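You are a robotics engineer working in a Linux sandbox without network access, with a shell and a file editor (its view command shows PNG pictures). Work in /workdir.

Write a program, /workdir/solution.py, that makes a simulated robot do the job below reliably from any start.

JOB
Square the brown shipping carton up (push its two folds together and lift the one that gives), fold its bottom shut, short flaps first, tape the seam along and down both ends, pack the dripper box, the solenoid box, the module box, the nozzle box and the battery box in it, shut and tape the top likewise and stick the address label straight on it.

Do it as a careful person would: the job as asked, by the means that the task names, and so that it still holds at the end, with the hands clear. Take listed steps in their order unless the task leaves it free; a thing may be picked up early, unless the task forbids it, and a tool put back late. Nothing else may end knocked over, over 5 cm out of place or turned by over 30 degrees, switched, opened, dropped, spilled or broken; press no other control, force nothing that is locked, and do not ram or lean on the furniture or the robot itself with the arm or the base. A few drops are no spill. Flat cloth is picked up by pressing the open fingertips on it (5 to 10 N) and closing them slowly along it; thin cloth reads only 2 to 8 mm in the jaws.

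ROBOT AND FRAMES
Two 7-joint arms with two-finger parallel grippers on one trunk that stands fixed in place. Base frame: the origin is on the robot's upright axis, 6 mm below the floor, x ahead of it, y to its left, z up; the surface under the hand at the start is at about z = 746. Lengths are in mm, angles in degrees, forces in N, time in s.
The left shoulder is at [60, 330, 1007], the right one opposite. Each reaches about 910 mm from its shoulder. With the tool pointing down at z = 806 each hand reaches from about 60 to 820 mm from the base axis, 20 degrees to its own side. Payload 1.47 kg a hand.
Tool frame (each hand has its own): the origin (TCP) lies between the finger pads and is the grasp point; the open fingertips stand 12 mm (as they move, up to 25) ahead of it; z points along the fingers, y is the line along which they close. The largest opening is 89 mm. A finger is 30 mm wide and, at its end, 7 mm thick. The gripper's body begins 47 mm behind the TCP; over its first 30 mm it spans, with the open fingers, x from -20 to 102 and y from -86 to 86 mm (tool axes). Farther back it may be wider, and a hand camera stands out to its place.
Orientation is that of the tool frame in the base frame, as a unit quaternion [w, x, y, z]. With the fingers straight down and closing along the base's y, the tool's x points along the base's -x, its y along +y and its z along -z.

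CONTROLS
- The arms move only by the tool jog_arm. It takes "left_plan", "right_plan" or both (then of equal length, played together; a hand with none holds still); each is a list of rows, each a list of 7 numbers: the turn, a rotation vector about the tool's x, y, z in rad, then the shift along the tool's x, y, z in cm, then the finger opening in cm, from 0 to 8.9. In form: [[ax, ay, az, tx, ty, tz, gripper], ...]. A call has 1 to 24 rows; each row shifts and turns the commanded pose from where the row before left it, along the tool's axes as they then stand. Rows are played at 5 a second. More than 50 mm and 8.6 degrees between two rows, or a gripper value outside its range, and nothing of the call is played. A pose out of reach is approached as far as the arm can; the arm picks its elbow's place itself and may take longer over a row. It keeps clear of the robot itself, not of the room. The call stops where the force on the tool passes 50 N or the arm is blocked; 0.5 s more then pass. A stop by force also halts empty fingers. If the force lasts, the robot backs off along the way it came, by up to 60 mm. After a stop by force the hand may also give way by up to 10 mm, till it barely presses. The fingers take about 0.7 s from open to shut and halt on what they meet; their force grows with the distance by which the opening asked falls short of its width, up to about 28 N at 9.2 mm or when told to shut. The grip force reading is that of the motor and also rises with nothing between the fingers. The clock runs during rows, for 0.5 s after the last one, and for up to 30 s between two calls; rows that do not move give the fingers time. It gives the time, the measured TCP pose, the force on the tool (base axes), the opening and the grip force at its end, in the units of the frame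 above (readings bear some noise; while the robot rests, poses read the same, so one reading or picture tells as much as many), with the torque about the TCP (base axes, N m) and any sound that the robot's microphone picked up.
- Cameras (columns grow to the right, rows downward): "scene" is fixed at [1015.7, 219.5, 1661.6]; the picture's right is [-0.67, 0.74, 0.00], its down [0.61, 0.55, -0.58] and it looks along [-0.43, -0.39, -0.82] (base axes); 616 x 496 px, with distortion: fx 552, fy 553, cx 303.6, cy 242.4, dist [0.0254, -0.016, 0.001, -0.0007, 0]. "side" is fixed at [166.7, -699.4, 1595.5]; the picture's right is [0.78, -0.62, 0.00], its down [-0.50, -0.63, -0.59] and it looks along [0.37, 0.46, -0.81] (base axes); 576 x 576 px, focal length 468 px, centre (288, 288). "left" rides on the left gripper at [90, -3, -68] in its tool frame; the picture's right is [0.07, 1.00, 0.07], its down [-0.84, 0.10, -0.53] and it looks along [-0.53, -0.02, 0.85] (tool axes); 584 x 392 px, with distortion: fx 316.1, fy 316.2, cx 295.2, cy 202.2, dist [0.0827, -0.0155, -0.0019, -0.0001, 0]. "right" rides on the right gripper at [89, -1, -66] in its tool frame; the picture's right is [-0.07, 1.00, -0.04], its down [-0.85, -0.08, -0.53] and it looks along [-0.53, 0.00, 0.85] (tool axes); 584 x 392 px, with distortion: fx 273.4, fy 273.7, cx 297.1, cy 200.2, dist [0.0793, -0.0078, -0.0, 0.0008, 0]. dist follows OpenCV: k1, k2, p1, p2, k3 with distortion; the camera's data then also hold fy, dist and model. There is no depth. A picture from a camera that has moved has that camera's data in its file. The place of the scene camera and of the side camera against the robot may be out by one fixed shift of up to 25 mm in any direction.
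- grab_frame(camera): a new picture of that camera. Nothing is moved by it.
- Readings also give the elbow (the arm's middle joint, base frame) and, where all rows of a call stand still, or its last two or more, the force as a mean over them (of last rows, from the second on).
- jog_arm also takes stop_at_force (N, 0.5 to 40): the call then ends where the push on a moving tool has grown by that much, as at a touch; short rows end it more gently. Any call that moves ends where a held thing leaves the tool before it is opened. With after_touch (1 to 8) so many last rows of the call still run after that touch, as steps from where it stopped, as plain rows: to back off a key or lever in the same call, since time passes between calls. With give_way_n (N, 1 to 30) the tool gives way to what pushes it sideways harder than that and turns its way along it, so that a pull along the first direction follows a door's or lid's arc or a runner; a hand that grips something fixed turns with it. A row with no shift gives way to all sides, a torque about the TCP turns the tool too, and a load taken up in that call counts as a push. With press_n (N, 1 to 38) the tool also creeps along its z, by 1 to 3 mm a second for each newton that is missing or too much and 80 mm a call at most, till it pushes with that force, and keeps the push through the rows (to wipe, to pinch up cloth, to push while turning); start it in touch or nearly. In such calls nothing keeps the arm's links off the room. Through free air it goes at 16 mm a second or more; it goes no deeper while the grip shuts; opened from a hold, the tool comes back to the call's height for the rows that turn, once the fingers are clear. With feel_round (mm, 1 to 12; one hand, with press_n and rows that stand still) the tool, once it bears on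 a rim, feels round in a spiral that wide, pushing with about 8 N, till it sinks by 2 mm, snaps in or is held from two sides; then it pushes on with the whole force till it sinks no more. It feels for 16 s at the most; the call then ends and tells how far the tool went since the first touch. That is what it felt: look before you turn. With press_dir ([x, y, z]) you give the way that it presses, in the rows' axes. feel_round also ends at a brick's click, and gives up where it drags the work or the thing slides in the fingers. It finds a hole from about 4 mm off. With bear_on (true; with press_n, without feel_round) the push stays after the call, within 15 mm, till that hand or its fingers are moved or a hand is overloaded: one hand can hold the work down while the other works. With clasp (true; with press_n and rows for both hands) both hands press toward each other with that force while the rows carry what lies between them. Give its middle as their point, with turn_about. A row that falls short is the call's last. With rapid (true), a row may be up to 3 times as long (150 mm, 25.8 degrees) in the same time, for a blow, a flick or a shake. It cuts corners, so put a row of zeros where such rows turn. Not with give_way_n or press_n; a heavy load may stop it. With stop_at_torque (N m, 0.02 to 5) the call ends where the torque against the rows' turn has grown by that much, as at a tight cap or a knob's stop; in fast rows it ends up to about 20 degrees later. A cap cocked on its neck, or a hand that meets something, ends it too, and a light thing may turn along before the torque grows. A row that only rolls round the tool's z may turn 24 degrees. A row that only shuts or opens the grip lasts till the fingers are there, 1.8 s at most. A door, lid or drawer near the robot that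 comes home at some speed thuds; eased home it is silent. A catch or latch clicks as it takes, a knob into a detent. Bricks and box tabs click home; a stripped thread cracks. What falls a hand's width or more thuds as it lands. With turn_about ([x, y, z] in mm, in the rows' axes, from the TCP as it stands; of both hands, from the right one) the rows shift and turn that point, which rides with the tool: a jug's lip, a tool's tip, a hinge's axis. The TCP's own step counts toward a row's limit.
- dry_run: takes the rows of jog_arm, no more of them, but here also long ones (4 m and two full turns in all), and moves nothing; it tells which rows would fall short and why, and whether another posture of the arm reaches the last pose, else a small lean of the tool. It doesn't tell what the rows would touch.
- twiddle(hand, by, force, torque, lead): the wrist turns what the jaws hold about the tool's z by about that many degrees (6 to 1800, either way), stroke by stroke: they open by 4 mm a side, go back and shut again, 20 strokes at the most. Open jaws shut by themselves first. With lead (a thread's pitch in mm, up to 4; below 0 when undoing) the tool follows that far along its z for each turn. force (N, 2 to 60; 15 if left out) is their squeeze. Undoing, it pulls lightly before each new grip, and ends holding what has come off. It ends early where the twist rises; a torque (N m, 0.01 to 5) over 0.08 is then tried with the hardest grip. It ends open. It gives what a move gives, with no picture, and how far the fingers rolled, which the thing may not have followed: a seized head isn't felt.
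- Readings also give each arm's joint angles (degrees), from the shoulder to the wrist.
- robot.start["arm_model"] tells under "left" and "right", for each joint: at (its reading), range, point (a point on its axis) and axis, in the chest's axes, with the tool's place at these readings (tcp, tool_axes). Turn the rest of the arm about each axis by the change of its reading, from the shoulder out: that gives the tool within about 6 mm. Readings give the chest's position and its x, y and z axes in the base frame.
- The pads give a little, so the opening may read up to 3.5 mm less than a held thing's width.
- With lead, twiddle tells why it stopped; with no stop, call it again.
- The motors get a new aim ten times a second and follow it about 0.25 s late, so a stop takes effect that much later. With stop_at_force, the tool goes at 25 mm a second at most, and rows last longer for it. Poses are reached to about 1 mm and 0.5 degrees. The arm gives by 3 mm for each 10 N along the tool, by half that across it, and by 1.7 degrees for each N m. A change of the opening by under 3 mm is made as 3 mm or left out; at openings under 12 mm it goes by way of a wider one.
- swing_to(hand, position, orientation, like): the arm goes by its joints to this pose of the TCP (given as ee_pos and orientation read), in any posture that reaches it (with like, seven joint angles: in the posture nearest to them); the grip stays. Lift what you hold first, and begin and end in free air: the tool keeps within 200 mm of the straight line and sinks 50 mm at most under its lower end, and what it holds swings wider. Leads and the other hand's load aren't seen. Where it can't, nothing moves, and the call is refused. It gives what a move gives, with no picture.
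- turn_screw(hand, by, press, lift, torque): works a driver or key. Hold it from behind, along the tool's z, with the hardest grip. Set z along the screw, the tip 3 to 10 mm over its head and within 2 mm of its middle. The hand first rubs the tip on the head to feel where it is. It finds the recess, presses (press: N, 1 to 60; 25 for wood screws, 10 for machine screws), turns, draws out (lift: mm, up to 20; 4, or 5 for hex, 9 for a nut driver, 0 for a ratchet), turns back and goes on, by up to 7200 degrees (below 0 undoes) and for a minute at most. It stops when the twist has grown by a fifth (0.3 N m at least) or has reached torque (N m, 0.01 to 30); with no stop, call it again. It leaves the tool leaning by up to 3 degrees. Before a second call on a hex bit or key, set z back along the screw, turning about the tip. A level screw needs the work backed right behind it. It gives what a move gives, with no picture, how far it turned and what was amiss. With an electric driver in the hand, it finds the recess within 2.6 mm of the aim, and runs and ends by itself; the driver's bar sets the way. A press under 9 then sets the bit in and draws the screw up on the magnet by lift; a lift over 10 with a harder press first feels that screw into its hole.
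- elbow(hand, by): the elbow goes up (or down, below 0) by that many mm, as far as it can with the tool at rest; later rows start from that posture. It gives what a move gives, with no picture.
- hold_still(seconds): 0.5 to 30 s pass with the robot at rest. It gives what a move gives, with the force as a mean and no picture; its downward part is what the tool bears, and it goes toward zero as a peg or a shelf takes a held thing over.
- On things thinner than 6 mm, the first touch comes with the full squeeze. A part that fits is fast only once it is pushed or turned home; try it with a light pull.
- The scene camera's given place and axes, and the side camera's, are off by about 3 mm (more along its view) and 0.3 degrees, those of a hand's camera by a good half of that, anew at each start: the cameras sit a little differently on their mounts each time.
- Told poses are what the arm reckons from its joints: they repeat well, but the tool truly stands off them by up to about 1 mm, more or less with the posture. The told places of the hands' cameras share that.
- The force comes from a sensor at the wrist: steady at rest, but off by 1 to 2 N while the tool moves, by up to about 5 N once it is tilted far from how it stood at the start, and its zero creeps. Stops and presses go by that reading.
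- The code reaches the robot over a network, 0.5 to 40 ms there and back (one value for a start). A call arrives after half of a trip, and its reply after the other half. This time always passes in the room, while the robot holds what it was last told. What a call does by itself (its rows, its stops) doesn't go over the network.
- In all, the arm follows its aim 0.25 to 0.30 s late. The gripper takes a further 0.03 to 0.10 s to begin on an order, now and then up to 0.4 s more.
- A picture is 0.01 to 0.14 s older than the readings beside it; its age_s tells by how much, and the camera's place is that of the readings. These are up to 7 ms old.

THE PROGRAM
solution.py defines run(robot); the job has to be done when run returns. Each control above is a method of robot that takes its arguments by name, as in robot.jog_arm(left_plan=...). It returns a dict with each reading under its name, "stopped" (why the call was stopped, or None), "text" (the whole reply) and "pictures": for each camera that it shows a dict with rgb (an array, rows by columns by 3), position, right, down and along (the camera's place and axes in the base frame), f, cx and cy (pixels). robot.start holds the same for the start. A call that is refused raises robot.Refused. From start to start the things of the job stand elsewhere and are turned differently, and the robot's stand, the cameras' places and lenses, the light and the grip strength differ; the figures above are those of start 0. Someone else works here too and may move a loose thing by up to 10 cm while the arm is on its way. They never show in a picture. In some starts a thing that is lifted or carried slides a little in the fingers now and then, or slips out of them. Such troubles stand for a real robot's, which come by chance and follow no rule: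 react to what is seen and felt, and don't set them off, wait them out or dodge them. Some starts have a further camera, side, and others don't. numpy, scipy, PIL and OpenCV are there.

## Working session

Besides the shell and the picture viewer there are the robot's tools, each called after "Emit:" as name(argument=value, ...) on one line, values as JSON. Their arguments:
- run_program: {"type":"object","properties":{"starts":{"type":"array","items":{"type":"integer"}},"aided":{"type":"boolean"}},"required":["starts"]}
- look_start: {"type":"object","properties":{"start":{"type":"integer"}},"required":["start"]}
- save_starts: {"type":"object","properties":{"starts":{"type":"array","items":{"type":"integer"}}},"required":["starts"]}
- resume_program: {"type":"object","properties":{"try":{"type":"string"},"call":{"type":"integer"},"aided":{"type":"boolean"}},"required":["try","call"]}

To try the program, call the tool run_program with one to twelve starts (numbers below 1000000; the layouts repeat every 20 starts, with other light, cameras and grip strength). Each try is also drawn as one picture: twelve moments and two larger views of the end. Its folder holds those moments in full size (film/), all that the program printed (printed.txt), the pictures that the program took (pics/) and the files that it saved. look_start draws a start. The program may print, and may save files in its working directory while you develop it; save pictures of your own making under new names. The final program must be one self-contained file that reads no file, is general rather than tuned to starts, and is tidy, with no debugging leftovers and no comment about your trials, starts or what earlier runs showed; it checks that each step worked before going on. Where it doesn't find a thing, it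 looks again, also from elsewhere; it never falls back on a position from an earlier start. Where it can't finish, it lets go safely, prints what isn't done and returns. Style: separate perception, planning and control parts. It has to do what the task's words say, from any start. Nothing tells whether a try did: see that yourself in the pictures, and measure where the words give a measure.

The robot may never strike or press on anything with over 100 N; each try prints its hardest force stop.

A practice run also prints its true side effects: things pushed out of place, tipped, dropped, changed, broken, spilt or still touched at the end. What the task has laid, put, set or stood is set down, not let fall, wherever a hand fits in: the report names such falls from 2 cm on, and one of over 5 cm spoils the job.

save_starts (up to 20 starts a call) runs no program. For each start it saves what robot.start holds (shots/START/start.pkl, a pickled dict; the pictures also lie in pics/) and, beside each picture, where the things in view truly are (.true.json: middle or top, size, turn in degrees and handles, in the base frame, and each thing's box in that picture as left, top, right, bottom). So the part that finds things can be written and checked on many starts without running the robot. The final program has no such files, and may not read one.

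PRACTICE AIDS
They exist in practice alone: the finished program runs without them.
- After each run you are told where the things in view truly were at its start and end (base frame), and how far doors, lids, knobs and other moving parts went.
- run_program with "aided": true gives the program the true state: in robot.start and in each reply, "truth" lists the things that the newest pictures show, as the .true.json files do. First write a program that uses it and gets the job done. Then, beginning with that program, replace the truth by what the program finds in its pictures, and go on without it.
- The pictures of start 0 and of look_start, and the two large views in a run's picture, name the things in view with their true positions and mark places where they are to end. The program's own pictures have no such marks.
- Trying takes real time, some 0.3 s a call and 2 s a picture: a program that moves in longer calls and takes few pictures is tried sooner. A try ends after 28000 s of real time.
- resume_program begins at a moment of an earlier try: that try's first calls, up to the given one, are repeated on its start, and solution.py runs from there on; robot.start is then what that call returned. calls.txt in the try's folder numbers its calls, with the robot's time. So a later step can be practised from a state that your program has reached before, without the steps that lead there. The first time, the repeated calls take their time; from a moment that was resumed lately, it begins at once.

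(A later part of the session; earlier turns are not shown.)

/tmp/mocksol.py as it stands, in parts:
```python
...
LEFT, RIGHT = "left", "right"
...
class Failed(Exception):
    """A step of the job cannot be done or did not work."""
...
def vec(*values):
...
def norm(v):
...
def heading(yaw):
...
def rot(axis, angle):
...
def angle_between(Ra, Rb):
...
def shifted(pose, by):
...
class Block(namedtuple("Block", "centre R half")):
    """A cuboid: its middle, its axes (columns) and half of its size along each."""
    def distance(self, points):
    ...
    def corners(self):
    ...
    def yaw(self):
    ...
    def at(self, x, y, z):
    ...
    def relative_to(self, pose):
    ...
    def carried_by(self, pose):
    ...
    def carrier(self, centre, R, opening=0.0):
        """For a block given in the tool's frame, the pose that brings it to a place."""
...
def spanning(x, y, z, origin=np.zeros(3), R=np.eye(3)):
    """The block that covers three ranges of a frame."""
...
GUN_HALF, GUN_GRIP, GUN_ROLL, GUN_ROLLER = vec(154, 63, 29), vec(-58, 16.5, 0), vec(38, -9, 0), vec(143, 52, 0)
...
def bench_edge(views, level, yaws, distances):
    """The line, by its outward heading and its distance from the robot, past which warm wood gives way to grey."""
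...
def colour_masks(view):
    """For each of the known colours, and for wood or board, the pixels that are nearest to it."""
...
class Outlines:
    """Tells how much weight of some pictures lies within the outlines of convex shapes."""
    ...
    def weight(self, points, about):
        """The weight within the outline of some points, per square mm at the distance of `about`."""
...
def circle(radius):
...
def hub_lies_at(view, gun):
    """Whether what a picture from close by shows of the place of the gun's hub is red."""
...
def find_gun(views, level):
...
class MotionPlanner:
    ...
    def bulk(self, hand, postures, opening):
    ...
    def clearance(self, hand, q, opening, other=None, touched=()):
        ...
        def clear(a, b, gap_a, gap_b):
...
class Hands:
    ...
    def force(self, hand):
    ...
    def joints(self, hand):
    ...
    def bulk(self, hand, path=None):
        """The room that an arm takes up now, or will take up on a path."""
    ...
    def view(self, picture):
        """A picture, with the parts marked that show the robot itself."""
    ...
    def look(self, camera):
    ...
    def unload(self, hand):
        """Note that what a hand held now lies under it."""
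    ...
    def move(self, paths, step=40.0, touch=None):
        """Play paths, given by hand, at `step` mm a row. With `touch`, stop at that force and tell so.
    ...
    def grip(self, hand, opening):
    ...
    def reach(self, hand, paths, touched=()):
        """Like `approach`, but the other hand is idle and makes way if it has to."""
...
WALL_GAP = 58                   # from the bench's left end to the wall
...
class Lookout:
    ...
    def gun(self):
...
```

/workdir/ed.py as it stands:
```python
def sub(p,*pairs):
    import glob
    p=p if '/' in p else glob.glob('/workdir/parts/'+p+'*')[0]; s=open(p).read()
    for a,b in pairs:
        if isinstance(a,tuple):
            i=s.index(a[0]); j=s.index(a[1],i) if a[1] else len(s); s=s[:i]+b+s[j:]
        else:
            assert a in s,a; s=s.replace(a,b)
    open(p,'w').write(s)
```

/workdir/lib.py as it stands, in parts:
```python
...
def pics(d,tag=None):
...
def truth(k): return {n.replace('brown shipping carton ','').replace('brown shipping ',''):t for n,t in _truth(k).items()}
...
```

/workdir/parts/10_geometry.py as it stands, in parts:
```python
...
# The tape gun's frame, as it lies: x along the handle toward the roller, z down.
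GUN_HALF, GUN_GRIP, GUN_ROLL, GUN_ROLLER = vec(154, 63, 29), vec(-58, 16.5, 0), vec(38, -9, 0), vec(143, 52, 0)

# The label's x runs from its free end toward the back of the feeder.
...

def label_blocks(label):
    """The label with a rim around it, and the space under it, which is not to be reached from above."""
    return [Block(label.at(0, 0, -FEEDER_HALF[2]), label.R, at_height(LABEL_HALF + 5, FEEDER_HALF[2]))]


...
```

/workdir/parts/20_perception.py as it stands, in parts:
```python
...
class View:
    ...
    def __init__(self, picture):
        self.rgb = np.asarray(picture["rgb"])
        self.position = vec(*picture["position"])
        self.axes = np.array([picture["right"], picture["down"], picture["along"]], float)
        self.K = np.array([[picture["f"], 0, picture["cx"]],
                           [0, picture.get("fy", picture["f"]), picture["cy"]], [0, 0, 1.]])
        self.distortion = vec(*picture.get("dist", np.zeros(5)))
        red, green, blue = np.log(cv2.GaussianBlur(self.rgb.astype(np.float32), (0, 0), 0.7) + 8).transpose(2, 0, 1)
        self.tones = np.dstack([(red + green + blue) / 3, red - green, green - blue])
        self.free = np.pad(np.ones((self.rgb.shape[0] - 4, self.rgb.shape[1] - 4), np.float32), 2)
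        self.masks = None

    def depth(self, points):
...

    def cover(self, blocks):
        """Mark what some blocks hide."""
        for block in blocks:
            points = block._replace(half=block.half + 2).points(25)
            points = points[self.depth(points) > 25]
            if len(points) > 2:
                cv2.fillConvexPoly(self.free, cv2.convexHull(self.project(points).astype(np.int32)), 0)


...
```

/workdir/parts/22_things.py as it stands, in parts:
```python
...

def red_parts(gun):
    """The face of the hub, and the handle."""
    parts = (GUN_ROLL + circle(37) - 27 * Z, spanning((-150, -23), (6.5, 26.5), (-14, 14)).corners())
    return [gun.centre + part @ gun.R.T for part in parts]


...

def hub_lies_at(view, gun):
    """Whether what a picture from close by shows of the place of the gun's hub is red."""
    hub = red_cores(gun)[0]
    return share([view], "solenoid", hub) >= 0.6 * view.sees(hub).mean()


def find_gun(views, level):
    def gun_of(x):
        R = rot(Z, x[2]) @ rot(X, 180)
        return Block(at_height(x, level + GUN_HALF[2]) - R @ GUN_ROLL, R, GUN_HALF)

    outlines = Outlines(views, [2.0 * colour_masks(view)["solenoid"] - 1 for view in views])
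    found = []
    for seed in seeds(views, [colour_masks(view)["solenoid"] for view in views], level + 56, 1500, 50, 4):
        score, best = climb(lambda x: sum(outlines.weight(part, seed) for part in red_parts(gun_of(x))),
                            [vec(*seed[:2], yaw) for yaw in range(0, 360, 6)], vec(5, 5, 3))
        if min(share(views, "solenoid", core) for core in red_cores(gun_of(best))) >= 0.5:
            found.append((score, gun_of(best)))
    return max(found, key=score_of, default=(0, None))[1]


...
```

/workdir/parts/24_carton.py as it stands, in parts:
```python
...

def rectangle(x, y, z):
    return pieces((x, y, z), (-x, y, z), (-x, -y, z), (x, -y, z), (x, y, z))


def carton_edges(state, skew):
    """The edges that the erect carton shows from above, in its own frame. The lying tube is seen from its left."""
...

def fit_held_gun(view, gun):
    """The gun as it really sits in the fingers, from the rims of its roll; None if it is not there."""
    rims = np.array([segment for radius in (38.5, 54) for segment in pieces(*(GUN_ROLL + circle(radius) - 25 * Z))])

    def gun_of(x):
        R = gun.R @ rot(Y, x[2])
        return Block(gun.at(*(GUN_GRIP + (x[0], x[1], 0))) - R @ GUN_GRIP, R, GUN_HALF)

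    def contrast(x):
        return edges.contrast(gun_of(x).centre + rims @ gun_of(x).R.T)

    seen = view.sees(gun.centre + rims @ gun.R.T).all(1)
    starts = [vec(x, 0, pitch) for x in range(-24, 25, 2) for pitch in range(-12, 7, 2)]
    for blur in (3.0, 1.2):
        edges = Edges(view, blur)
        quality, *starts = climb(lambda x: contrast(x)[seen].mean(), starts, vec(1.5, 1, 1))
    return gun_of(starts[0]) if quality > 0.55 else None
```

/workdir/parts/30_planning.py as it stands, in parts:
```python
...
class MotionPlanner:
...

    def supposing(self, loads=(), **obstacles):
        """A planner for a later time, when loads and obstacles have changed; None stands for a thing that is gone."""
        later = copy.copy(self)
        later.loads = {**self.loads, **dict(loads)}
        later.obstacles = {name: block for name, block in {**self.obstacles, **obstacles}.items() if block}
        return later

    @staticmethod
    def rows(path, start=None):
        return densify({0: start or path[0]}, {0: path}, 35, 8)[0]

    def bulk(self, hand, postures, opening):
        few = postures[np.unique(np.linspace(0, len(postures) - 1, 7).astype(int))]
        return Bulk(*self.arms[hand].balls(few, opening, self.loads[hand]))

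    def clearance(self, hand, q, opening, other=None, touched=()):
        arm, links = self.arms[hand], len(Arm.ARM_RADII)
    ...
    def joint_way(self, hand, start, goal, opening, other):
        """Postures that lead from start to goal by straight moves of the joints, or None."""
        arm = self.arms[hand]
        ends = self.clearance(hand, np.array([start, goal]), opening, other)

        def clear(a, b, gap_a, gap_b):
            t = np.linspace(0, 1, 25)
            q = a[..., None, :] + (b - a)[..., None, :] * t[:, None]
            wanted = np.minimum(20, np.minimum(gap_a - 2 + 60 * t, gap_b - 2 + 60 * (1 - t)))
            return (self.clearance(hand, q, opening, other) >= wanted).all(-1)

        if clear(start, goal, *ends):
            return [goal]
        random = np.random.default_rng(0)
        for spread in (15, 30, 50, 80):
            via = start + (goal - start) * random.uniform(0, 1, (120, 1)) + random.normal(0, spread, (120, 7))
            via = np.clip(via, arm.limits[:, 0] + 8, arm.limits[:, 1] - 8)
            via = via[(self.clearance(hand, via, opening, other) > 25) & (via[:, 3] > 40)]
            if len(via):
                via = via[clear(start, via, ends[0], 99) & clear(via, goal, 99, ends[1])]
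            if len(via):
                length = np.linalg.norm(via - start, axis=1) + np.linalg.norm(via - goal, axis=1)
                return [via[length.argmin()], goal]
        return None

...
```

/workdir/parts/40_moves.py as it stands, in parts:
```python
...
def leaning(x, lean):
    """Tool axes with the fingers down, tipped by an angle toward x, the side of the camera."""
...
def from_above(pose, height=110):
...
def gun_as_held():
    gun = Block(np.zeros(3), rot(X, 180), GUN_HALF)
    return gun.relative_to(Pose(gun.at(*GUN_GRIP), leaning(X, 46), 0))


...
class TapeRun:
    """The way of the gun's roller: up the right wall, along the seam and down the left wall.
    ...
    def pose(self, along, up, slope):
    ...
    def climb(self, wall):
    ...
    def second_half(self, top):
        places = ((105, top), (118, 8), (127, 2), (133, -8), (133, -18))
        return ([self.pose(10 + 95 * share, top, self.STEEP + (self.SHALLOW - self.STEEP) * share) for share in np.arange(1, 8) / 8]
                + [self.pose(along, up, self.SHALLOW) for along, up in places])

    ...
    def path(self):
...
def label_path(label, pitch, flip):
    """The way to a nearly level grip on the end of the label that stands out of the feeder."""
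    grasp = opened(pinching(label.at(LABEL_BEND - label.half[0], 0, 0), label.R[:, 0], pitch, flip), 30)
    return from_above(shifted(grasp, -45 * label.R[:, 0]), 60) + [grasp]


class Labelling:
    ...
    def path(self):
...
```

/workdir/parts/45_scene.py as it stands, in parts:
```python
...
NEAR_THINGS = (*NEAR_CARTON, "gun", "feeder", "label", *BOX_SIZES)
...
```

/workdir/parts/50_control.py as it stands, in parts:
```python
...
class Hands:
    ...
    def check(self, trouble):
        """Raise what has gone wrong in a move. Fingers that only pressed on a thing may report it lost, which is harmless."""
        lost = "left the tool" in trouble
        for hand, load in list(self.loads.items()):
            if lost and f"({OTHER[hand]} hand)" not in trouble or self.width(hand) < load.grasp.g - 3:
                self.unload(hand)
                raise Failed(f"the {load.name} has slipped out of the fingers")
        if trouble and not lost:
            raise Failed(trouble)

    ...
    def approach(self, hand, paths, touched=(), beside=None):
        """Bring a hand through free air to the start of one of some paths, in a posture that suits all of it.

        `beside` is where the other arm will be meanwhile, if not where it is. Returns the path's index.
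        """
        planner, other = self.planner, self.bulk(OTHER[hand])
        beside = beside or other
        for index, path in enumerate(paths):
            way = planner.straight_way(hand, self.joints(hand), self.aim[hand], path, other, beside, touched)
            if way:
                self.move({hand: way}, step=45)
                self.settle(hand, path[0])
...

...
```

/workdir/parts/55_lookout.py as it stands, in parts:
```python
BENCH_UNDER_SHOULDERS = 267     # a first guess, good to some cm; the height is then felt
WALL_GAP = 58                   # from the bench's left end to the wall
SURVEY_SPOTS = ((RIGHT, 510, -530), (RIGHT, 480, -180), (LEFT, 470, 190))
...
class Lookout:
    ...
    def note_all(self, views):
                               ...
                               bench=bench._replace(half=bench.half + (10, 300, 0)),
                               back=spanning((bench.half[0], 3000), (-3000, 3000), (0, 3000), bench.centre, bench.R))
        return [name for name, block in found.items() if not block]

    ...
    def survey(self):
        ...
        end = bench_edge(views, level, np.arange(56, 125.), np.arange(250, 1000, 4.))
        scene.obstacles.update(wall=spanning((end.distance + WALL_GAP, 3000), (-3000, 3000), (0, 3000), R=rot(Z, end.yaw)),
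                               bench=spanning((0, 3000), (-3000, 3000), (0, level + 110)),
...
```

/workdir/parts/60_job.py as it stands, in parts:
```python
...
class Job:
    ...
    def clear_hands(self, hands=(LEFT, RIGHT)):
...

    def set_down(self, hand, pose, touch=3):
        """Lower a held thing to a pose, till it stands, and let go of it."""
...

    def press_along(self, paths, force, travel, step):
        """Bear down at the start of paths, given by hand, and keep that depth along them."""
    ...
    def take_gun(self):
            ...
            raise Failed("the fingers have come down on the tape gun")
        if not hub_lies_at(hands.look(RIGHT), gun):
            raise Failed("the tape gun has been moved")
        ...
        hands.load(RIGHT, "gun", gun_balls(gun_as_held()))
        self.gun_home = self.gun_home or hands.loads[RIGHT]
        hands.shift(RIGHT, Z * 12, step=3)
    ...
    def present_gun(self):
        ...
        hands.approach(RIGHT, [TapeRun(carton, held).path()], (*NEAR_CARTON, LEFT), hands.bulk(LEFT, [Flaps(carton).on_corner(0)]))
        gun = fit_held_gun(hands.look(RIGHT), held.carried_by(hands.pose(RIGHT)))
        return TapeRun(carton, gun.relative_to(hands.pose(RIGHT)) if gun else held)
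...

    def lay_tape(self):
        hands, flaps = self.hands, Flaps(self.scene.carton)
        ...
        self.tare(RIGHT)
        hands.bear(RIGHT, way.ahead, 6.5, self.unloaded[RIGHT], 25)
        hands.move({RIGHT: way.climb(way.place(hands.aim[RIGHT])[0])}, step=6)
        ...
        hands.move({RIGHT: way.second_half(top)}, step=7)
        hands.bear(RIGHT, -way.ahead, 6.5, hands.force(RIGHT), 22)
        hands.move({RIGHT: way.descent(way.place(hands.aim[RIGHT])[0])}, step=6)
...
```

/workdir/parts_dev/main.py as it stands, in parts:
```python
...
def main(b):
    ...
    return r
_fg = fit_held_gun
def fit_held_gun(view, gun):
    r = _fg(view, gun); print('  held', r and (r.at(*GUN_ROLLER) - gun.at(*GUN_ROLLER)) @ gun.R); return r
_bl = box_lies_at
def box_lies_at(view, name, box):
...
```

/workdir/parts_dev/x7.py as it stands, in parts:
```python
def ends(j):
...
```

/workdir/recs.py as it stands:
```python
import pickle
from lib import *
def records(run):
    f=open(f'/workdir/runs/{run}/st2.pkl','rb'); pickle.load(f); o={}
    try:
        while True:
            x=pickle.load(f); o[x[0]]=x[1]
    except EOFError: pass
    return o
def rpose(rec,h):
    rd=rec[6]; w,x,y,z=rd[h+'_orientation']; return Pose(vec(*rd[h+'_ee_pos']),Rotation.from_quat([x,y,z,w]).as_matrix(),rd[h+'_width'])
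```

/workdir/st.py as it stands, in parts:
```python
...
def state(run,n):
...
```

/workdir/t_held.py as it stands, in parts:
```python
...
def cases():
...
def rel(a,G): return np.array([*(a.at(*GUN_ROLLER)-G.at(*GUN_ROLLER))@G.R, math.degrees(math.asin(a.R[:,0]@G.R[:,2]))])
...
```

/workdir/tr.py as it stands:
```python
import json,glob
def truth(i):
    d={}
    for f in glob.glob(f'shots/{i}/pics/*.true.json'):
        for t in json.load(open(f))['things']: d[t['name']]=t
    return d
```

View /workdir/v/a.png

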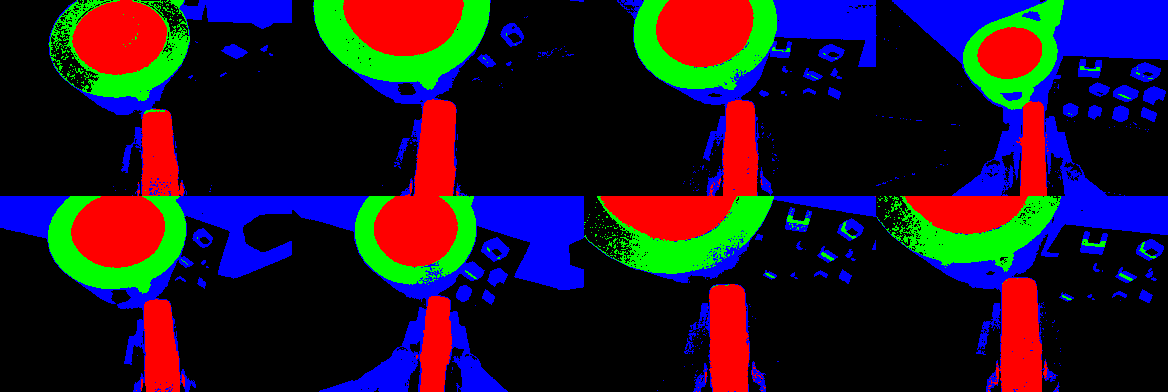

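```bash
cd /workdir && python3 - <<'EOF'
from ed import sub
sub('24',(("def fit_held_gun(view, gun):",None),''))
s=open('parts/24_carton.py').read().rstrip('\n')+'\n\n'; open('parts/24_carton.py','w').write(s.replace('\n\n\n\ndef rectangle','\n\n\ndef rectangle'))
sub('22',(("def hub_lies_at(view, gun):","def find_gun(views"),'''def fit_held_gun(view, gun):
    """The gun as it really sits between the fingers, in which it can shift and pivot; None if it is not there."""
    def gun_of(x):
        R = gun.R @ rot(Y, -x[2])
        return Block(gun.at(*(GUN_GRIP + (x[0], x[1], 0))) - R @ GUN_GRIP, R, GUN_HALF)

    view.free[2:-2, 2:-2] = 1
    outlines = Outlines([view], [2.0 * colour_masks(view)["solenoid"] - 1])
    score, best = climb(lambda x: sum(outlines.weight(part, gun.centre) for part in red_parts(gun_of(x), -95)),
                        [vec(x, 0, droop) for x in range(-30, 31, 10) for droop in range(-16, 33, 4)], vec(3, 1, 2))
    return gun_of(best) if score > 1500 else None


'''),
('''def red_parts(gun):
    """The face of the hub, and the handle."""
    parts = (GUN_ROLL + circle(37) - 27 * Z, spanning((-150, -23), (6.5, 26.5), (-14, 14)).corners())''',
'''def red_parts(gun, handle_from=-150):
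    """The face of the hub, and the handle."""
    parts = (GUN_ROLL + circle(37) - 27 * Z, spanning((handle_from, -23), (6.5, 26.5), (-14, 14)).corners())'''))
EOF
cat > /tmp/h2.py <<'EOF'
import sys; sys.path.insert(0,'/workdir')
from t_held import *
import lib
_c=lib.climb
def cl(*a,**k): r=_c(*a,**k); cl.s=r[0]; return r
lib.climb=cl
for v in cases():
    g=fit_held_gun(v,v.nom); s=cl.s; n=int(v.file.split('/p')[-1][:4]); d=v.file.split('/')[-2]
    w=[w for w in pics(d,'take_gun') if 'locate' not in w.tag and w.file<v.file][-1]; t=w.truth.get('red tape gun')
    o=''
    if t:
        G=Block(vec(*t['centre']),rot(Z,t['yaw'])@rot(X,180),GUN_HALF); o=rel(fit_held_gun(w,G),G),round(cl.s)
        mv=[]
        for sh,tu in (((20,0,0),0),((-20,0,0),0),((40,0,0),0),((70,0,0),0),((-60,0,0),0),((0,60,0),0),((0,-60,0),0)):
            f=fit_held_gun(w,G._replace(centre=G.at(*sh))); mv.append(f and round(norm(f.centre-G.at(*sh))))
        o=o,mv
    print(v.name,'err',rel(g,v.true),round(s),'| lying',o)
EOF
python3 /tmp/h2.py
```

```text
051_48#100 err [-1.6  0.6  0.2 -0.2] 6039 | lying ((array([-0.9,  0.3, -0.1, -0. ]), 6240), [21, 19, 41, 71, 59, None, None])
054_42#102 err [ 0.1  0.7 -5.8 -1.4] 4952 | lying ((array([-0.9, -0.2, -3.9, -1.1]), 4532), [21, 19, 39, 71, 61, 112, 77])
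054_45#110 err [-1.4 -0.7  3.2  1.3] 6301 | lying ((array([-0.2, -0.2,  3.4,  1. ]), 6444), [20, 20, 40, 70, 60, None, 112])
054_46#120 err [-1.3 -1.  -5.  -1.8] 4806 | lying ((array([-1.9, -0.5,  4.4,  1.3]), 4728), [22, 18, 39, 72, 58, None, None])
054_48#103 err [-2.5  0.6  1.1 -0.2] 6026 | lying ((array([-0.6,  0.4,  0.7,  0.2]), 6264), [21, 19, 41, 71, 59, None, None])
055_42#345 err [-1.   0.6 -5.7 -1.6] 4849 | lying ((array([-1.2,  1. , -5. , -1.4]), 4786), [21, 19, 39, 70, 61, None, 76])
056_50#131 err [0.7 0.5 5.2 1.8] 6190 | lying ((array([-0. , -1.3,  3.5,  1. ]), 6203), [20, 20, 34, 72, 59, None, 112])
056_50#446 err [-20.8   1.    7.1  12. ] 2996 | lying ((array([-1.8,  0.1,  1.5,  0.4]), 6205), [22, 18, 33, 58, 58, None, 112])
056_51#120 err [-3.   1.6  2.5  0.5] 6628 | lying ((array([-3.2,  2.4,  3.5,  1. ]), 6717), [23, 17, 39, 58, 57, None, 66])
056_52#100 err [-3.4  0.5  0.3 -0.1] 6259 | lying ((array([-2.7, -0.2,  1.3,  0.4]), 6085), [23, 17, 43, 73, 57, None, 110])
056_52#418 err [-8.5  0.4 11.3  7.5] 5626 | lying ((array([-3.9,  1.4,  0.3,  0.1]), 6206), [24, 16, 44, 71, 58, None, 101])
056_52#502 err [-3.8  1.4 -0.1 -0.1] 6376 | lying ((array([-2.5,  0.2,  2.3,  0.6]), 6265), [22, 18, 41, 73, 58, None, 111])
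056_53#106 err [ -2.9   2.2 -11.9  -2.8] 4131 | lying ((array([-2.4,  0.6, -1.1, -0.3]), 3493), [22, 18, 51, 72, 58, 68, None])
056_53#357 err [ -2.5   1.  -12.8  -4.6] 3767 | lying ((array([-2.1,  1. , -0.7, -0.2]), 3281), [22, 18, 41, 73, 58, 62, None])
056_53#449 err [-2.2  1.5 -9.6 -3.6] 3670 | lying ((array([-2.6,  0.6, -2.8, -0.8]), 3151), [23, 17, 50, 81, 57, 71, None])
056_53#540 err [ -2.2   1.1 -12.1  -4.2] 3751 | lying ((array([ -1.4,   1.8, -21.6,  -6.2]), 3073), [22, 21, 48, 72, 59, None, None])
```

```bash
cd /workdir && W=90 ./tr 056_50 268 298; for a in "056_start50 272" "056_start50 376" "056_start52 341" "056_start51 243" "056_start52 444"; do echo $a; python3 st.py $a | cut -c1-260; done; sed -n 272,276p runs/056_start50/calls.txt
```

```text
#268 t486 lift_box.shift | l [445.9 339.6 792. ] F[ 0.2 -0.4 -0.2] w40.7 
#269 t487 lift_box.shift | l [445.5 339.5 892.3] F[ 0.3 -0.5 -0.3] w40.7 
#270 t490 swing bring_in.reach | l [521.8 231.3 955.6] F[ 0.1 -0.1 -0.2] w40.7 
#271 t491 swing bring_in.reach | l [ 563.8 114.7 1021. ] F[ 0.5 0.3 -0.1] w40.7 
#272 t492 swing bring_in.reach | l [ 571.5 -47.9 1024. ] F[ 0.3 -0.2 0. ] w40.7 
#274 t494 swing bring_in.reach | l [ 558.1 -120.5 1015.4] F[ 0.3 -0.3 -0.2] w40.7 
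#276 t495 swing bring_in.reach | l [ 547.1 -153.8 1007.8] F[ 0.4 -0.3 -0.1] w40.7 
#278 t496 swing bring_in.reach | l [ 702.7 -9.2 1112.9] F[ 0.2 0.6 -0.5] w40.7 
#280 t497 swing bring_in.reach | l [ 627.2 -106. 1053.5] F[ 0.7 -0.1 -0.9] w40.7 
#282 t499 swing bring_in.reach | l [ 583. -147.3 1027.4] F[ 0.4 -0.3 -0.4] w40.7 
#284 t500 swing bring_in.reach | l [ 717. 2.5 1119.3] F[ 0.1 0.1 -0.2] w40.7 
#286 t501 swing bring_in.reach | l [ 635.8 -102.4 1057.9] F[ 0.2 -0.4 -0.5] w40.7 
#288 t502 swing bring_in.reach | l [ 588. -145.8 1029.8] F[ 0. 0. -0.1] w40.7 
#290 t503 swing bring_in.reach | l [ 663.8 -19.4 1033.4] F[ 0.1 0.2 -0.5] w40.7 
#292 t504 swing bring_in.reach | l [ 605.5 -106.5 1016.4] F[ 0.4 -0.2 -0.2] w40.7 
#294 t506 bring_in.reach | r [ 409.4 -449.3 1097.6] F[-0.4 0.2 -0.2] w88.3 
#295 t508 swing bring_in.reach | l [ 591.2 -91.9 1034.9] F[ 0.4 -0.4 0.1] w40.7 
#296 t509 swing bring_in.reach | l [ 575.1 -78.6 1084.9] F[ 0.5 -0.3 -0.5] w40.7 
#297 t511 swing bring_in.reach | l [ 533. -186.6 1000.9] F[ 0.5 -0.2 -0.4] w40.7 
#298 t511 bring_in.reach | l [ 532.6 -185.4 1001.5] F[ 0.1 -0.4 -0.4] w40.7 
056_start50 272
left [15.  25.2 25.  79.9 -3.8 66.1 15.5] elbow [ 249.6  307.7 1242.1] wrist [ 355.7  165.8 1291.4] self 157 other 129 {'carton': (32, 28)}
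right [ 29.5 -16.9 -25.5 114.2  21.2  68.7 -94.3] elbow [  31.7 -315.  1308.2] wrist [ 204.  -361.4 1353.2] self 158 other 129 {}
056_start50 376
left [ 54.2   9.2 -22.6  96.5   8.2  69.4  -9.1] elbow [ 160.8  311.5 1292.1] wrist [ 276.9  172.2 1322.6] self 159 other 12 {}
right [ 18.1   4.2  19.3  87.6 -24.2  91.7 129.3] elbow [  88.6 -247.9 1297.1] wrist [ 249.9 -196.2 1368.9] self 166 other 12 {}
056_start52 341
left [ 10.1  -5.9  11.6 110.5   4.2  71.   27.1] elbow [  99.1  367.3 1304.8] wrist [ 238.5  252.  1338.7] self 159 other 159 {'wall': (53, 2)}
right [ 34.2 -13.5   3.  108.4 -22.5  88.5 130.5] elbow [  10.9 -293.5 1303.5] wrist [ 174.  -238.  1367.8] self 165 other 159 {}
056_start51 243
left [-111.4   41.3  133.3  126.7  -34.1   76.9   33.5] elbow [  59.   540.5 1224.4] wrist [ 192.   442.2 1304.9] self 162 other 576 {'wall': (14, 2)}
right [  5.3 -22.1 -19.2 116.   -7.   85.1  78.2] elbow [   9.4 -299.9 1303.8] wrist [ 155.6 -396.4 1359.9] self 164 other 576 {}
056_start52 444
left [   8.1   39.1   26.    98.8   55.3   49.7 -120.7] elbow [ 301.4  322.6 1189.4] wrist [ 414.1  182.4 1150.4] self 146 other 20 {'carton': (4, 25), 'label': (61, 15), 'feeder': (59, 15)}
right [  80.2  -21.7  -25.5  126.5  -46.9   62.3 -125.4] elbow [  26.1 -366.9 1305.5] wrist [ 171.2 -255.6 1325.2] self 155 other 20 {'carton': (32, 29)}
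272 492.4 s swing_to
273 493.7 s swing_to
274 494.9 s swing_to
275 496.2 s swing_to
276 497.1 s swing_to
```

```bash
cd /workdir && cat > /tmp/w.py <<'EOF'
import sys; sys.path.insert(0,'/workdir'); sys.argv=sys.argv[:1]
from st import *
import lib
for run,n in (('056_start51',243),('056_start51',249),('056_start50',100),('056_start52',100),('056_start53',100),('054_start42',100),('054_start45',100),('054_start46',100),('054_start48',100)):
    h,c=state(run,n); w=c.obstacles['wall']; b=c.bench; wd=w.centre@w.R[:,0]-w.half[0]
    vs=lib.pics(run,'survey'); e=bench_edge(vs,c.level,np.arange(w.yaw-5,w.yaw+5,.25),np.arange(250,1000,2.))
    print(run[-2:],'wall',round(w.yaw),round(wd-58),'fine',e.yaw.round(1),e.distance,'bench',round(b.yaw+90),round(b.centre@b.R[:,1]+b.half[1]),'level',round(c.level))
    if n>200:
        C,r,_=h.bulk(LEFT); print('   beyond edge',((C[0]@heading(e.yaw))+r-e.distance)[:11].round(), h.joints(LEFT))
EOF
python3 /tmp/w.py; RAW=1 C=3 python3 ov.py 056_51:1,8 056_52:1 056_50:1 054_48:1 054_45:1 2>&1 | tail -1; grep -m5 ' pic ' runs/056_start51/trace.txt | tr '\n' ' '
```

```text
51 wall 80 564 fine 80.2 553.0 bench 81 556 level 748
   beyond edge [ -70.  -23.   55.  -16.   14.    2.  -35.  -21.  -48. -103. -138.] [-111.4   41.3  133.3  126.7  -34.1   76.9   33.5]
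51 wall 80 564 fine 80.2 553.0 bench 81 556 level 748
   beyond edge [ -69.  -22.   56.  -15.   14.    2.  -36.  -25.  -53. -107. -144.] [-110.    40.9  131.7  128.   -36.1   73.4   34.7]
50 wall 102 476 fine 102.0 471.0 bench 102 472 level 745
52 wall 92 424 fine 92.0 431.0 bench 92 432 level 735
53 wall 99 528 fine 99.5 515.0 bench 99 520 level 749
42 wall 92 464 fine 91.5 475.0 bench 92 480 level 731
45 wall 90 516 fine 90.5 521.0 bench 91 524 level 731
46 wall 88 484 fine 88.5 477.0 bench 88 472 level 742
48 wall 88 476 fine 87.0 483.0 bench 87 484 level 742
IndexError: list index out of range
#1 pic left #2 pic right #5 pic right #7 pic right #9 pic left 
```

View /workdir/v/a.png

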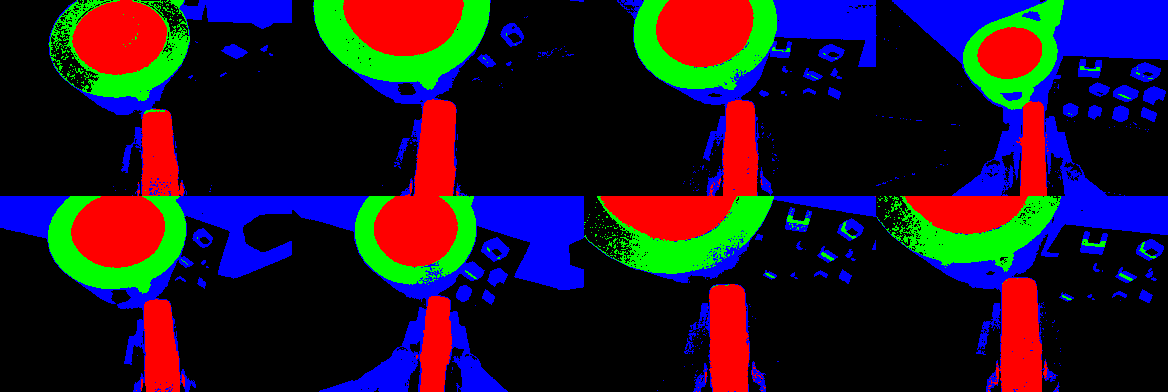

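```bash
cd /workdir && W=130 ./tr 056_52 553 590 | grep -v 'swing\|picture'; python3 hist.py 056_start52 553 590 'address*' 'feeder*' carton | tr '\n' ';'; python3 - <<'EOF'
from recs import *
R=records('056_start52')
for n in range(553,590):
    if R[n][6].get('stopped'): p=rpose(R[n],LEFT); print(n,p.p,p.R[:,2].round(2).tolist(),p.R[:,0].round(2).tolist(),R[n][6]['left_joint angles'],R[n][6]['stopped'][:150])
EOF
```

```text
#554 pic left
#555 t966 take_label.reach | l [511.1 89.7 897.5] F[-0.3 1.1 0.2] w29.6 
#556 t968 take_label.reach | l [509.8 87.6 897.3] F[-0.4 1.3 0.3] w29.6 
#557 t969 take_label.move | l [510.1 86.9 837.2] F[0. 1.3 0.8] w29.6 
#558 t971 take_label.move | l [544.8 88.8 839.3] F[-0.1 1.5 2.1] w29.6 {'stopped': 'touch'}
#559 t972 take_label.move | l [510.3 88.8 835.5] F[-0.1 0.9 0.4] w29.6 
#560 t974 clear_hands.withdraw | l [ 509.2 89.1 1005. ] F[-0.1 1.2 0.1] w29.6 
#562 pic left
#563 t980 take_label.reach | l [508.6 88.1 898.5] F[-0.2 0.9 0.1] w30.4 
#564 t981 take_label.reach | l [510.8 89.2 896.7] F[0. 1.2 0.4] w30.4 
#565 t982 take_label.move | l [511.1 89. 837.3] F[-0.4 1. 0.6] w30.4 
#566 t984 take_label.move | l [543.7 90.5 836.5] F[-0.3 1.2 0.6] w30.4 {'stopped': 'touch'}
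#567 t985 take_label.move | l [509.3 89.7 837.4] F[-0.3 0.9 0.4] w30.4 
#568 t988 clear_hands.withdraw | l [ 509. 90.5 1005.5] F[-0.3 1. 0.3] w30.4 
#570 pic left
#571 t994 take_label.reach | l [507.8 88.6 892.1] F[-0.3 1. 1. ] w30.0 
#572 t995 take_label.move | l [507.7 89.1 831.8] F[-0.5 1.2 0.4] w30.0 
#573 t998 take_label.move | l [552.2 90. 832.2] F[-0.4 1.2 0.3] w30.0 
#574 t999 take_label.grip | l [551.9 90. 832.2] F[-0.8 1.1 0.2] w0.4 
#575 t1002 take_label.shift | l [523.1 89.2 862. ] F[-0.3 1.2 0.4] w0.4 
#576 t1004 take_label.shift | l [502.4 89.1 952.2] F[-0.1 1.5 0.4] w0.4 
#577 pic left
#584 t1015 stick_label._approach | r [ 462.8 -345.6 927.8] F[ 0.3 -0.2 0.5] w0.0 
#585 t1020 stick_label.move | l [ 414.7 -174.7 860.5] F[-0.3 1.6 0.5] w0.4 
#586 t1023 press_label.move | r [ 441.2 -266.6 857.3] F[0.3 0.2 0.5] w0.0 
#587 t1023 press_label.bear | r [ 441.6 -266.5 856.1] F[-1. 0.4 4. ] w0.0 
#588 t1024 press_label.bear | r [ 442. -266.2 855.9] F[-4.7 -0.7 12.4] w0.0 
#589 t1025 press_label.bear | r [ 442. -266.2 856. ] F[-2.2 0.3 8.8] w0.0 
#590 t1026 press_label.move | r [ 433.4 -239.3 858. ] F[0.1 0.2 0.4] w0.0 
566 al=[610, 92, 811] y-88.0 t3;567 al=[610, 92, 810] y-88.0 t0;573 al=[610, 92, 812] y-88.0 t1;574 al=[610, 92, 820] y-88.0 t2;575 al=[578, 91, 835] y-88.0 t27;576 al=[549, 91, 914] y-88.0 t43;578 al=[491, -107, 926] y-127.0 t53;579 al=[435, -245, 928] y-164.0 t51;580 al=[435, -244, 928] y-164.0 t51;583 al=[435, -244, 927] y-164.0 t51;584 al=[435, -244, 928] y-164.0 t51;585 al=[429, -228, 844] y-164.0 t5;586 al=[429, -228, 844] y-164.0 t6;587 c=[561, -190, 782] y-75.0 t90 al=[429, -228, 843] y-164.0 t2;588 c=[561, -190, 782] y-74.0 t90 al=[430, -228, 843] y-164.0 t2;590 c=[561, -191, 782] y-74.0 t90 al=[429, -229, 844] y-165.0 t6;558 [544.8  88.8 839.3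] [0.79, 0.03, -0.62] [0.04, -1.0, -0.0] [-9.8, 19.2, 43.4, 132.9, -115.6, 39.4, 43.0] stopped in row 5 (left hand): the force on the tool changed by as much as was asked; the commanded pose now lies on the row's line, as far along as th
566 [543.7  90.5 836.5] [0.79, 0.04, -0.62] [0.05, -1.0, -0.0] [-0.8, 17.3, 33.9, 132.7, -115.0, 36.9, 44.9] stopped in row 5 (left hand): the force on the tool changed by as much as was asked; the commanded pose now lies on the row's line, as far along as th
```

```bash
cd /workdir && python3 - <<'EOF'
from ed import sub
sub('10',('''GUN_HALF, GUN_GRIP, GUN_ROLL, GUN_ROLLER = vec(154, 63, 29), vec(-58, 16.5, 0), vec(38, -9, 0), vec(143, 52, 0)
''','''# In the fingers it may droop about GUN_PIVOT, till the hand leans by GUN_REST against it.
GUN_HALF, GUN_GRIP, GUN_ROLL, GUN_ROLLER = vec(154, 63, 29), vec(-58, 16.5, 0), vec(38, -9, 0), vec(143, 52, 0)
GUN_PIVOT, GUN_REST = vec(-40, 16.5, 18), 46
'''),
('''def label_blocks(label):''','''def drooped(gun, along, across, droop):
    R = gun.R @ rot(Y, -droop)
    return Block(gun.at(*(GUN_PIVOT + (along, across, 0))) - R @ GUN_PIVOT, R, GUN_HALF)


def label_blocks(label):'''))
sub('22',(("def fit_held_gun(view, gun):","def find_gun(views"),'''def gun_offset(view, gun):
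    """How far the gun between the fingers has shifted along and across its handle, and how much it droops."""
    view.uncover()
    outlines = Outlines([view], [2.0 * colour_masks(view)["solenoid"] - 1])
    score, best = climb(lambda x: sum(outlines.weight(part, gun.centre) for part in red_parts(drooped(gun, *x), -95)),
                        [vec(along, 0, droop) for along in range(-30, 31, 10) for droop in range(-8, 45, 4)], vec(3, 1, 2))
    return best if score > 1500 else np.full(3, np.inf)


'''))
sub('20',('''        self.free = np.pad(np.ones((self.rgb.shape[0] - 4, self.rgb.shape[1] - 4), np.float32), 2)
        self.masks = None
''','''        self.free = np.zeros(self.rgb.shape[:2], np.float32)
        self.masks = None
        self.uncover()
'''),
('''    def cover(self, blocks):''','''    def uncover(self):
        self.free[2:-2, 2:-2] = 1

    def cover(self, blocks):'''))
sub('40',("leaning(X, 46), 0))","leaning(X, GUN_REST), 0))"),
("((105, top), (118, 8), (127, 2), (133, -8), (133, -18))","((105, top), (118, 8), (129, 4), (137, -5), (137, -18))"),
("label.R[:, 0], pitch, flip), 30)","label.R[:, 0], pitch, flip), 15 + pitch)"))
sub('30',('''    @staticmethod
    def rows(path''','''    def mind_wall(self, bulk):
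        """An arm has touched something. If that can have been the wall, the wall is nearer than it seemed."""
        wall = self.obstacles["wall"]
        gap = (wall.distance(bulk.centres) - bulk.radii).min()
        if gap < 30:
            self.obstacles["wall"] = wall._replace(half=wall.half + max(gap + 4, 0))

    @staticmethod
    def rows(path'''),
('''        if clear(start, goal, *ends):
            return [goal]
''','''        if ends[1] < min(12, self.clearance(hand, goal, opening)):
            return None
        if clear(start, goal, *ends):
            return [goal]
'''))
sub('50',('''        lost = "left the tool" in trouble
''','''        if "blocked" in trouble or "leant on" in trouble:
            self.planner.mind_wall(self.bulk(LEFT))
        lost = "left the tool" in trouble
'''),
("        beside = beside or other\n","        beside = beside or other._replace(radii=other.radii + 20)\n"))
sub('55',("WALL_GAP = 58 ","WALL_GAP = 51 "),
('''                               back=spanning((bench.half[0], 3000)''','''                               wall=spanning((-3000, 3000), (bench.half[1] + WALL_GAP, 3000), (0, 3000), bench.centre, bench.R),
                               back=spanning((bench.half[0], 3000)'''),
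("(end.distance + WALL_GAP, 3000)","(end.distance + WALL_GAP - 10, 3000)"))
sub('60',(("    def set_down(self","    def press_along"),'''    def set_down(self, hand, pose, touch=3, early=30):
        """Lower a held thing to a pose, or till it stands a little `early`, and let go of it."""
        hands = self.hands
        if not hands.move({hand: shifted(pose, -Z * 14)}, step=10, touch=touch) or hands.pose(hand).p[2] > pose.p[2] + early:
            raise Failed(f"the {hands.loads[hand].name} does not come to stand where it should")
        hands.unload(hand)
        hands.grip(hand, pose.g)

    def put_on_bench(self, hand, pose, touch=3):
        self.hands.reach(hand, [from_above(pose)], NEAR_THINGS)
        self.set_down(hand, pose, touch, 90)
        self.hands.move({hand: from_above(pose)[0]})

    def put_back(self, hand):
        name, source, grasp = self.hands.loads[hand]
        home = self.gun_home if name == "gun" else source
        self.put_on_bench(hand, source.relative_to(grasp).carrier(home.centre, home.R, max(grasp.g + 10, 56)), 7)

    def let_go(self):
        """Put back whatever is still held, and take the hands clear."""
        self.clear_hands()
        for hand in list(self.hands.loads):
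            with contextlib.suppress(Failed):
                self.put_back(hand)

'''),
('''        if not hub_lies_at(hands.look(RIGHT), gun):''','''        if norm(gun_offset(hands.look(RIGHT), gun)) > 14:'''),
("self.gun_home or hands.loads[RIGHT]","self.gun_home or gun"),
(("        gun = fit_held_gun(hands.look(RIGHT), held","    def lay_tape"),'''        _, gun, grasp = hands.loads[RIGHT]
        held, play = gun.relative_to(grasp), GUN_REST - math.degrees(math.acos(-grasp.R[2, 2]))
        along, _, droop = gun_offset(hands.look(RIGHT), held.carried_by(hands.pose(RIGHT)))
        if abs(along) > 14 or droop > play + 5:
            self.put_back(RIGHT)
            raise Failed("the tape gun has slid in the fingers")
        return TapeRun(carton, drooped(held, along, 0, play if droop > 0.4 * play else 1))

    def return_gun(self):
        if RIGHT in self.hands.loads:
            self.put_back(RIGHT)
        gun = self.lookout.gun()
        if self.gun_home and (norm(gun.centre - self.gun_home.centre) > 30 or angle_between(gun.R, self.gun_home.R) > 18):
            self.take_gun()
            raise Failed("the tape gun is not back in its place")
        self.gun_home = None

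'''),
("hands.force(RIGHT), 22)","hands.force(RIGHT), 32)"),
("6.5, self.unloaded[RIGHT], 25)","6.5, self.unloaded[RIGHT], 32)"))
sub('/workdir/parts_dev/main.py',(("_fg = fit_held_gun","_bl = box"),'''_fg = gun_offset
def gun_offset(view, gun):
    r = _fg(view, gun)
    if norm(r) > 5: print('  gun', r)
    return r
'''))
EOF
cat parts_dev/mockjob.py; cat > /tmp/h2.py <<'EOF'
import sys; sys.path.insert(0,'/workdir')
from t_held import *
import lib
C=cases()
for R_,z_,e_ in ((37,-27,-23),(37.5,-26,-23),(38,-25,-24),(38,-26,-24),(38.5,-25,-24.5)):
  def rp(gun, handle_from=-150):
    parts = (GUN_ROLL + circle(R_) + z_ * Z, spanning((handle_from, e_), (6.5, 26.5), (-14, 14)).corners())
    return [gun.centre + part @ gun.R.T for part in parts]
  lib.red_parts=rp
  E=np.array([gun_offset(v,v.true) for v in C]); print(R_,z_,e_,E.mean(0),E.std(0),E[:,2])
EOF
python3 /tmp/h2.py
```

```text
_L = Lookout
class Lookout(_L):
    def survey(s):
        k = int(sys.argv[1]); c = s.scene; ob, c.level, c.bench, ob['label'] = _dec(pickle.load(open(f'/workdir/scenes/{k}.pkl', 'rb'))); c.obstacles.update(ob)
        list(s.overviews(SURVEY_SPOTS)); G = globals(); s.inside = {}
        G['find_flat_carton'] = lambda *a: c.obstacles['carton']; G['find_gun'] = lambda *a: c.obstacles['gun']; G['find_label'] = lambda *a: c.obstacles['label']; G['hub_lies_at'] = lambda *a: True
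        G['fit_carton'] = lambda *a: (c.carton, 0); G['fit_held_gun'] = lambda *a: None; G['shows_tape'] = G['label_lies_at'] = lambda *a: True; G['share'] = lambda *a: 0
        G['box_lies_at'] = lambda *a: True
    def box(s, name): return s.locate(name, lambda v: s.scene.obstacles[name], list(OTHER))
    def packed(s, hand, names):
        s.carton(hand, 'open'); c = s.scene; b = s.hands.last; l = (b.centre - c.carton.centre) @ c.carton.R; l[1] *= 1.2; l[2] = Packing.FLOOR + b.half[2]
        c.packed[names[0]] = Block(c.carton.at(*l), c.carton.R, b.half); print('  chose', hand[0] + f'{l[0]:.0f},{l[1]:.0f}')
_mu = Hands.unload
def _munload(s, hand): n = s.loads[hand].name; _mu(s, hand); s.last = s.planner.obstacles[n]
Hands.unload = _munload
Hands.ct = Hands.bear = Hands.look = Hands.save = lambda *a: None
_g = Hands.grip
Hands.grip = lambda s, hand, opening: _g(s, hand, opening) * 0 + 20
Hands.grip_gently = lambda s, hand, w: _g(s, hand, w) or True
Job.check_clasp = lambda *a: None
Job.insist = lambda s, action, *a, **k: action()
37 -27 -23 [-1.8  0.7 -0.8] [1.2 0.9 1.9] [ 0.1 -1.7  0.6 -1.4  1.  -1.1  0.9 -0.   1.2 -0.5  1.1 -0.2  0.2 -3.8 -3.5 -5.6]
37.5 -26 -23 [-0.8  0.6 -1.1] [1.3 0.9 2.1] [ 0.1  0.   0.8 -1.3  0.6 -2.7  0.9  0.3  1.2  0.1  0.9 -0.7 -5.3 -5.  -2.6 -4.2]
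38 -25 -24 [ 0.1  0.6 -0.9] [1.  0.9 1.9] [ 0.1  1.1  0.3 -2.5  0.4 -1.8  0.5  0.6  1.  -0.4  1.2 -1.6 -5.  -4.5 -0.7 -2.3]
38 -26 -24 [-0.6  0.6 -0.2] [1.3 0.8 1.7] [ 0.4  0.7  0.6 -0.6  0.9 -1.9  1.3  0.8  1.6  0.6  1.9  0.3 -5.  -1.3 -0.6 -2.7]
38.5 -25 -24.5 [ 0.4  0.6 -0.5] [1.1 0.8 1.6] [ 0.4 -1.9  0.9 -1.6  0.8 -0.8  0.9  0.9  1.3  0.3  1.6 -0.3 -3.1 -2.1 -4.  -1.2]
```

```bash
cd /workdir && python3 - <<'EOF'
from ed import sub
sub('22',("circle(37) - 27 * Z, spanning((handle_from, -23)","circle(38) - 26 * Z, spanning((handle_from, -24)"))
sub('60',("0.4 * play","0.3 * play"))
sub('/workdir/parts_dev/mockjob.py',("G['hub_lies_at'] = lambda *a: True","G['gun_offset'] = lambda *a: vec(0, 0, 4)"))
EOF
N=3 ./mk 0 1 2 3 4 5 6 7 8 9 10 11 12 13 14 16 17 18 19 2>&1 | cut -c1-150
```

```text
--- 0 == #299 cpu20 stick the label on  S  16 ([480, -225], -85) 1s; U 23 ([480, -225], -85) 1s; l-64,51; l29,50; r-58,-28; r15,-54; r17,-56;
--- 1 == #184 cpu21 pack the solenoid box  room to square 26 ([460, -286], -102) 1s; S  17 ([420, -225], -80) 1s; U 16 ([450, -255], -80) 10s; l-64,51
#186 NOWAY right reach lift_box 1 now [-100.   26.  147.  114.  -37.   98.  141.] 166.0
why right 10 [ 66.  37. -10.  81.   7.  63. -98.] self 146 {'other': (10, 0, 10, 0, 21)} slack 72 J 2 jump 4 bend 81 lost 0 / 5
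EXC pack:2235 > <lambda>:2491 > bring_in:2225 > take_box:2217 > lift_box:2193 > reach:1739 > _approach:2411 > approach:1723 NoWay('the right arm finds
--- 2 == #295 cpu16 stick the label on  S  23 ([480, -165], -80) 1s; U 16 ([480, -165], -80) 1s; l-62,50; l-63,-37; l60,52; room for the n 12 [] 0s; l
--- 3 == #323 cpu23 stick the label on  room to square 23 ([480, -129], -82) 1s; S  22 ([480, -165], -80) 0s; U 22 ([450, -135], -80) 6s; l-59,49; l62
--- 4 == #368 cpu23 stick the label on  room to square 18 ([442, -180], -74) 1s; S  18 ([465, -165], -80) 1s; U 14 ([495, -165], -85) 5s; l-61,50; l64
--- 5 == #305 cpu29 stick the label on  S  18 ([480, -165], -80) 0s; U 16 ([510, -180], -90) 11s; l-62,50; l64,49; l45,-27; room for the n 12 [] 0s; r
--- 6 == #326 cpu29 stick the label on  room to square 23 ([527, -245], -83) 2s; S  26 ([480, -195], -85) 1s; U 26 ([450, -225], -85) 10s; l-62,50; wa
--- 7 == #352 cpu29 stick the label on  room to square 23 ([475, -229], -82) 1s; S  22 ([480, -165], -80) 0s; U 14 ([480, -195], -95) 10s; l-61,50; l6
--- 8 == #303 cpu17 stick the label on  S  18 ([465, -210], -85) 1s; U 15 ([450, -240], -80) 2s; l-62,50; r-63,-37; room for the m 13 [] 0s; r60,52; r
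--- 9 == #248 cpu19 fold the top shut  S  22 ([465, -210], -80) 1s; U 19 ([495, -210], -85) 3s; l-60,49; l34,49; way to take th 8 [] 0s; room for the 
#258 NOWAY right present_gun <lambda> 1 now [   7.   -4.  -42.  141.  138.    2. -144.] 76.0
why right -3 [  28.  -39.  -38.  145.  -35.   25. -173.] self 79 {'other': (-3, 29, 10, 0, 3)} slack 2 J 7 jump 12 bend 92 lost 0 / 43
EXC tape:2187 > <lambda>:2491 > lay_tape:2159 > <lambda>:2491 > present_gun:2139 > _approach:2411 > approach:1723 NoWay('the right arm finds no clear 
--- 10 == #183 cpu14 pack the module box  room to square 19 ([528, -119], -86) 1s; S  18 ([525, -165], -80) 1s; U 17 ([525, -135], -85) 3s; l-63,51; l
#185 NOWAY right reach lift_box 1 now [  93.   57. -144.  135.   53.   83.   28.] 16.0
why right 15 [ 67.  52. -24.  57.  20.  75. 102.] self 154 {'other': (15, 0, 10, 0, 15)} slack 60 J 2 jump 4 bend 57 lost 0 / 5
EXC pack:2235 > <lambda>:2491 > bring_in:2225 > take_box:2217 > lift_box:2193 > reach:1739 > _approach:2411 > approach:1723 NoWay('the right arm finds
--- 11 == #324 cpu55 stick the label on  room to square 28 ([523, -244], -106) 4s; S  12 ([540, -165], -80) 27s; U 16 ([525, -210], -85) 5s; l-63,50; 
--- 12 == #319 cpu21 stick the label on  S  25 ([465, -210], -85) 1s; U 19 ([465, -210], -75) 4s; l-61,50; l-64,-37; way to get hol 13 [] 0s; room for
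--- 13 == #301 cpu17 stick the label on  S  22 ([480, -165], -80) 1s; U 16 ([480, -135], -85) 3s; l-64,51; l-61,-26; l59,53; l19,-22; l19,-24;
--- 14 == #282 cpu12 stick the label on  S  21 ([450, -165], -80) 0s; U 22 ([450, -165], -80) 1s; l-63,51; l-60,-26; l58,53; l19,-22; l19,-24;
--- 16 == #277 cpu12 stick the label on  S  19 ([465, -105], -80) 0s; U 17 ([465, -105], -80) 1s; l-62,50; l-64,-37; l61,52; l21,-22; l21,-23;
--- 17 == #141 cpu33 pack the dripper box  S  18 ([480, -210], -80) 1s; U 16 ([420, -255], -85) 26s; l-61,50;
#143 NOWAY right reach lift_box 1 now [ 56. -42. -50. 114. -31.  95. -78.] 166.0
why right 19 [45. 26. 17. 96. -8. 60. 49.] self 142 {'other': (19, 0, 10, 0, 19)} slack 80 J 4 jump 4 bend 96 lost 0 / 5
EXC pack:2235 > <lambda>:2491 > bring_in:2225 > take_box:2217 > lift_box:2193 > reach:1739 > _approach:2411 > approach:1723 NoWay('the right arm finds
--- 18 == #317 cpu94 stick the label on  room to square 17 ([412, -351], -108) 13s; S  6 ([435, -315], -85) 25s; U 13 ([465, -285], -85) 39s; room to 
--- 19 == #299 cpu16 stick the label on  room to square 24 ([462, -137], -77) 1s; S  22 ([480, -165], -80) 0s; U 17 ([450, -165], -85) 2s; l-62,50; l-
```

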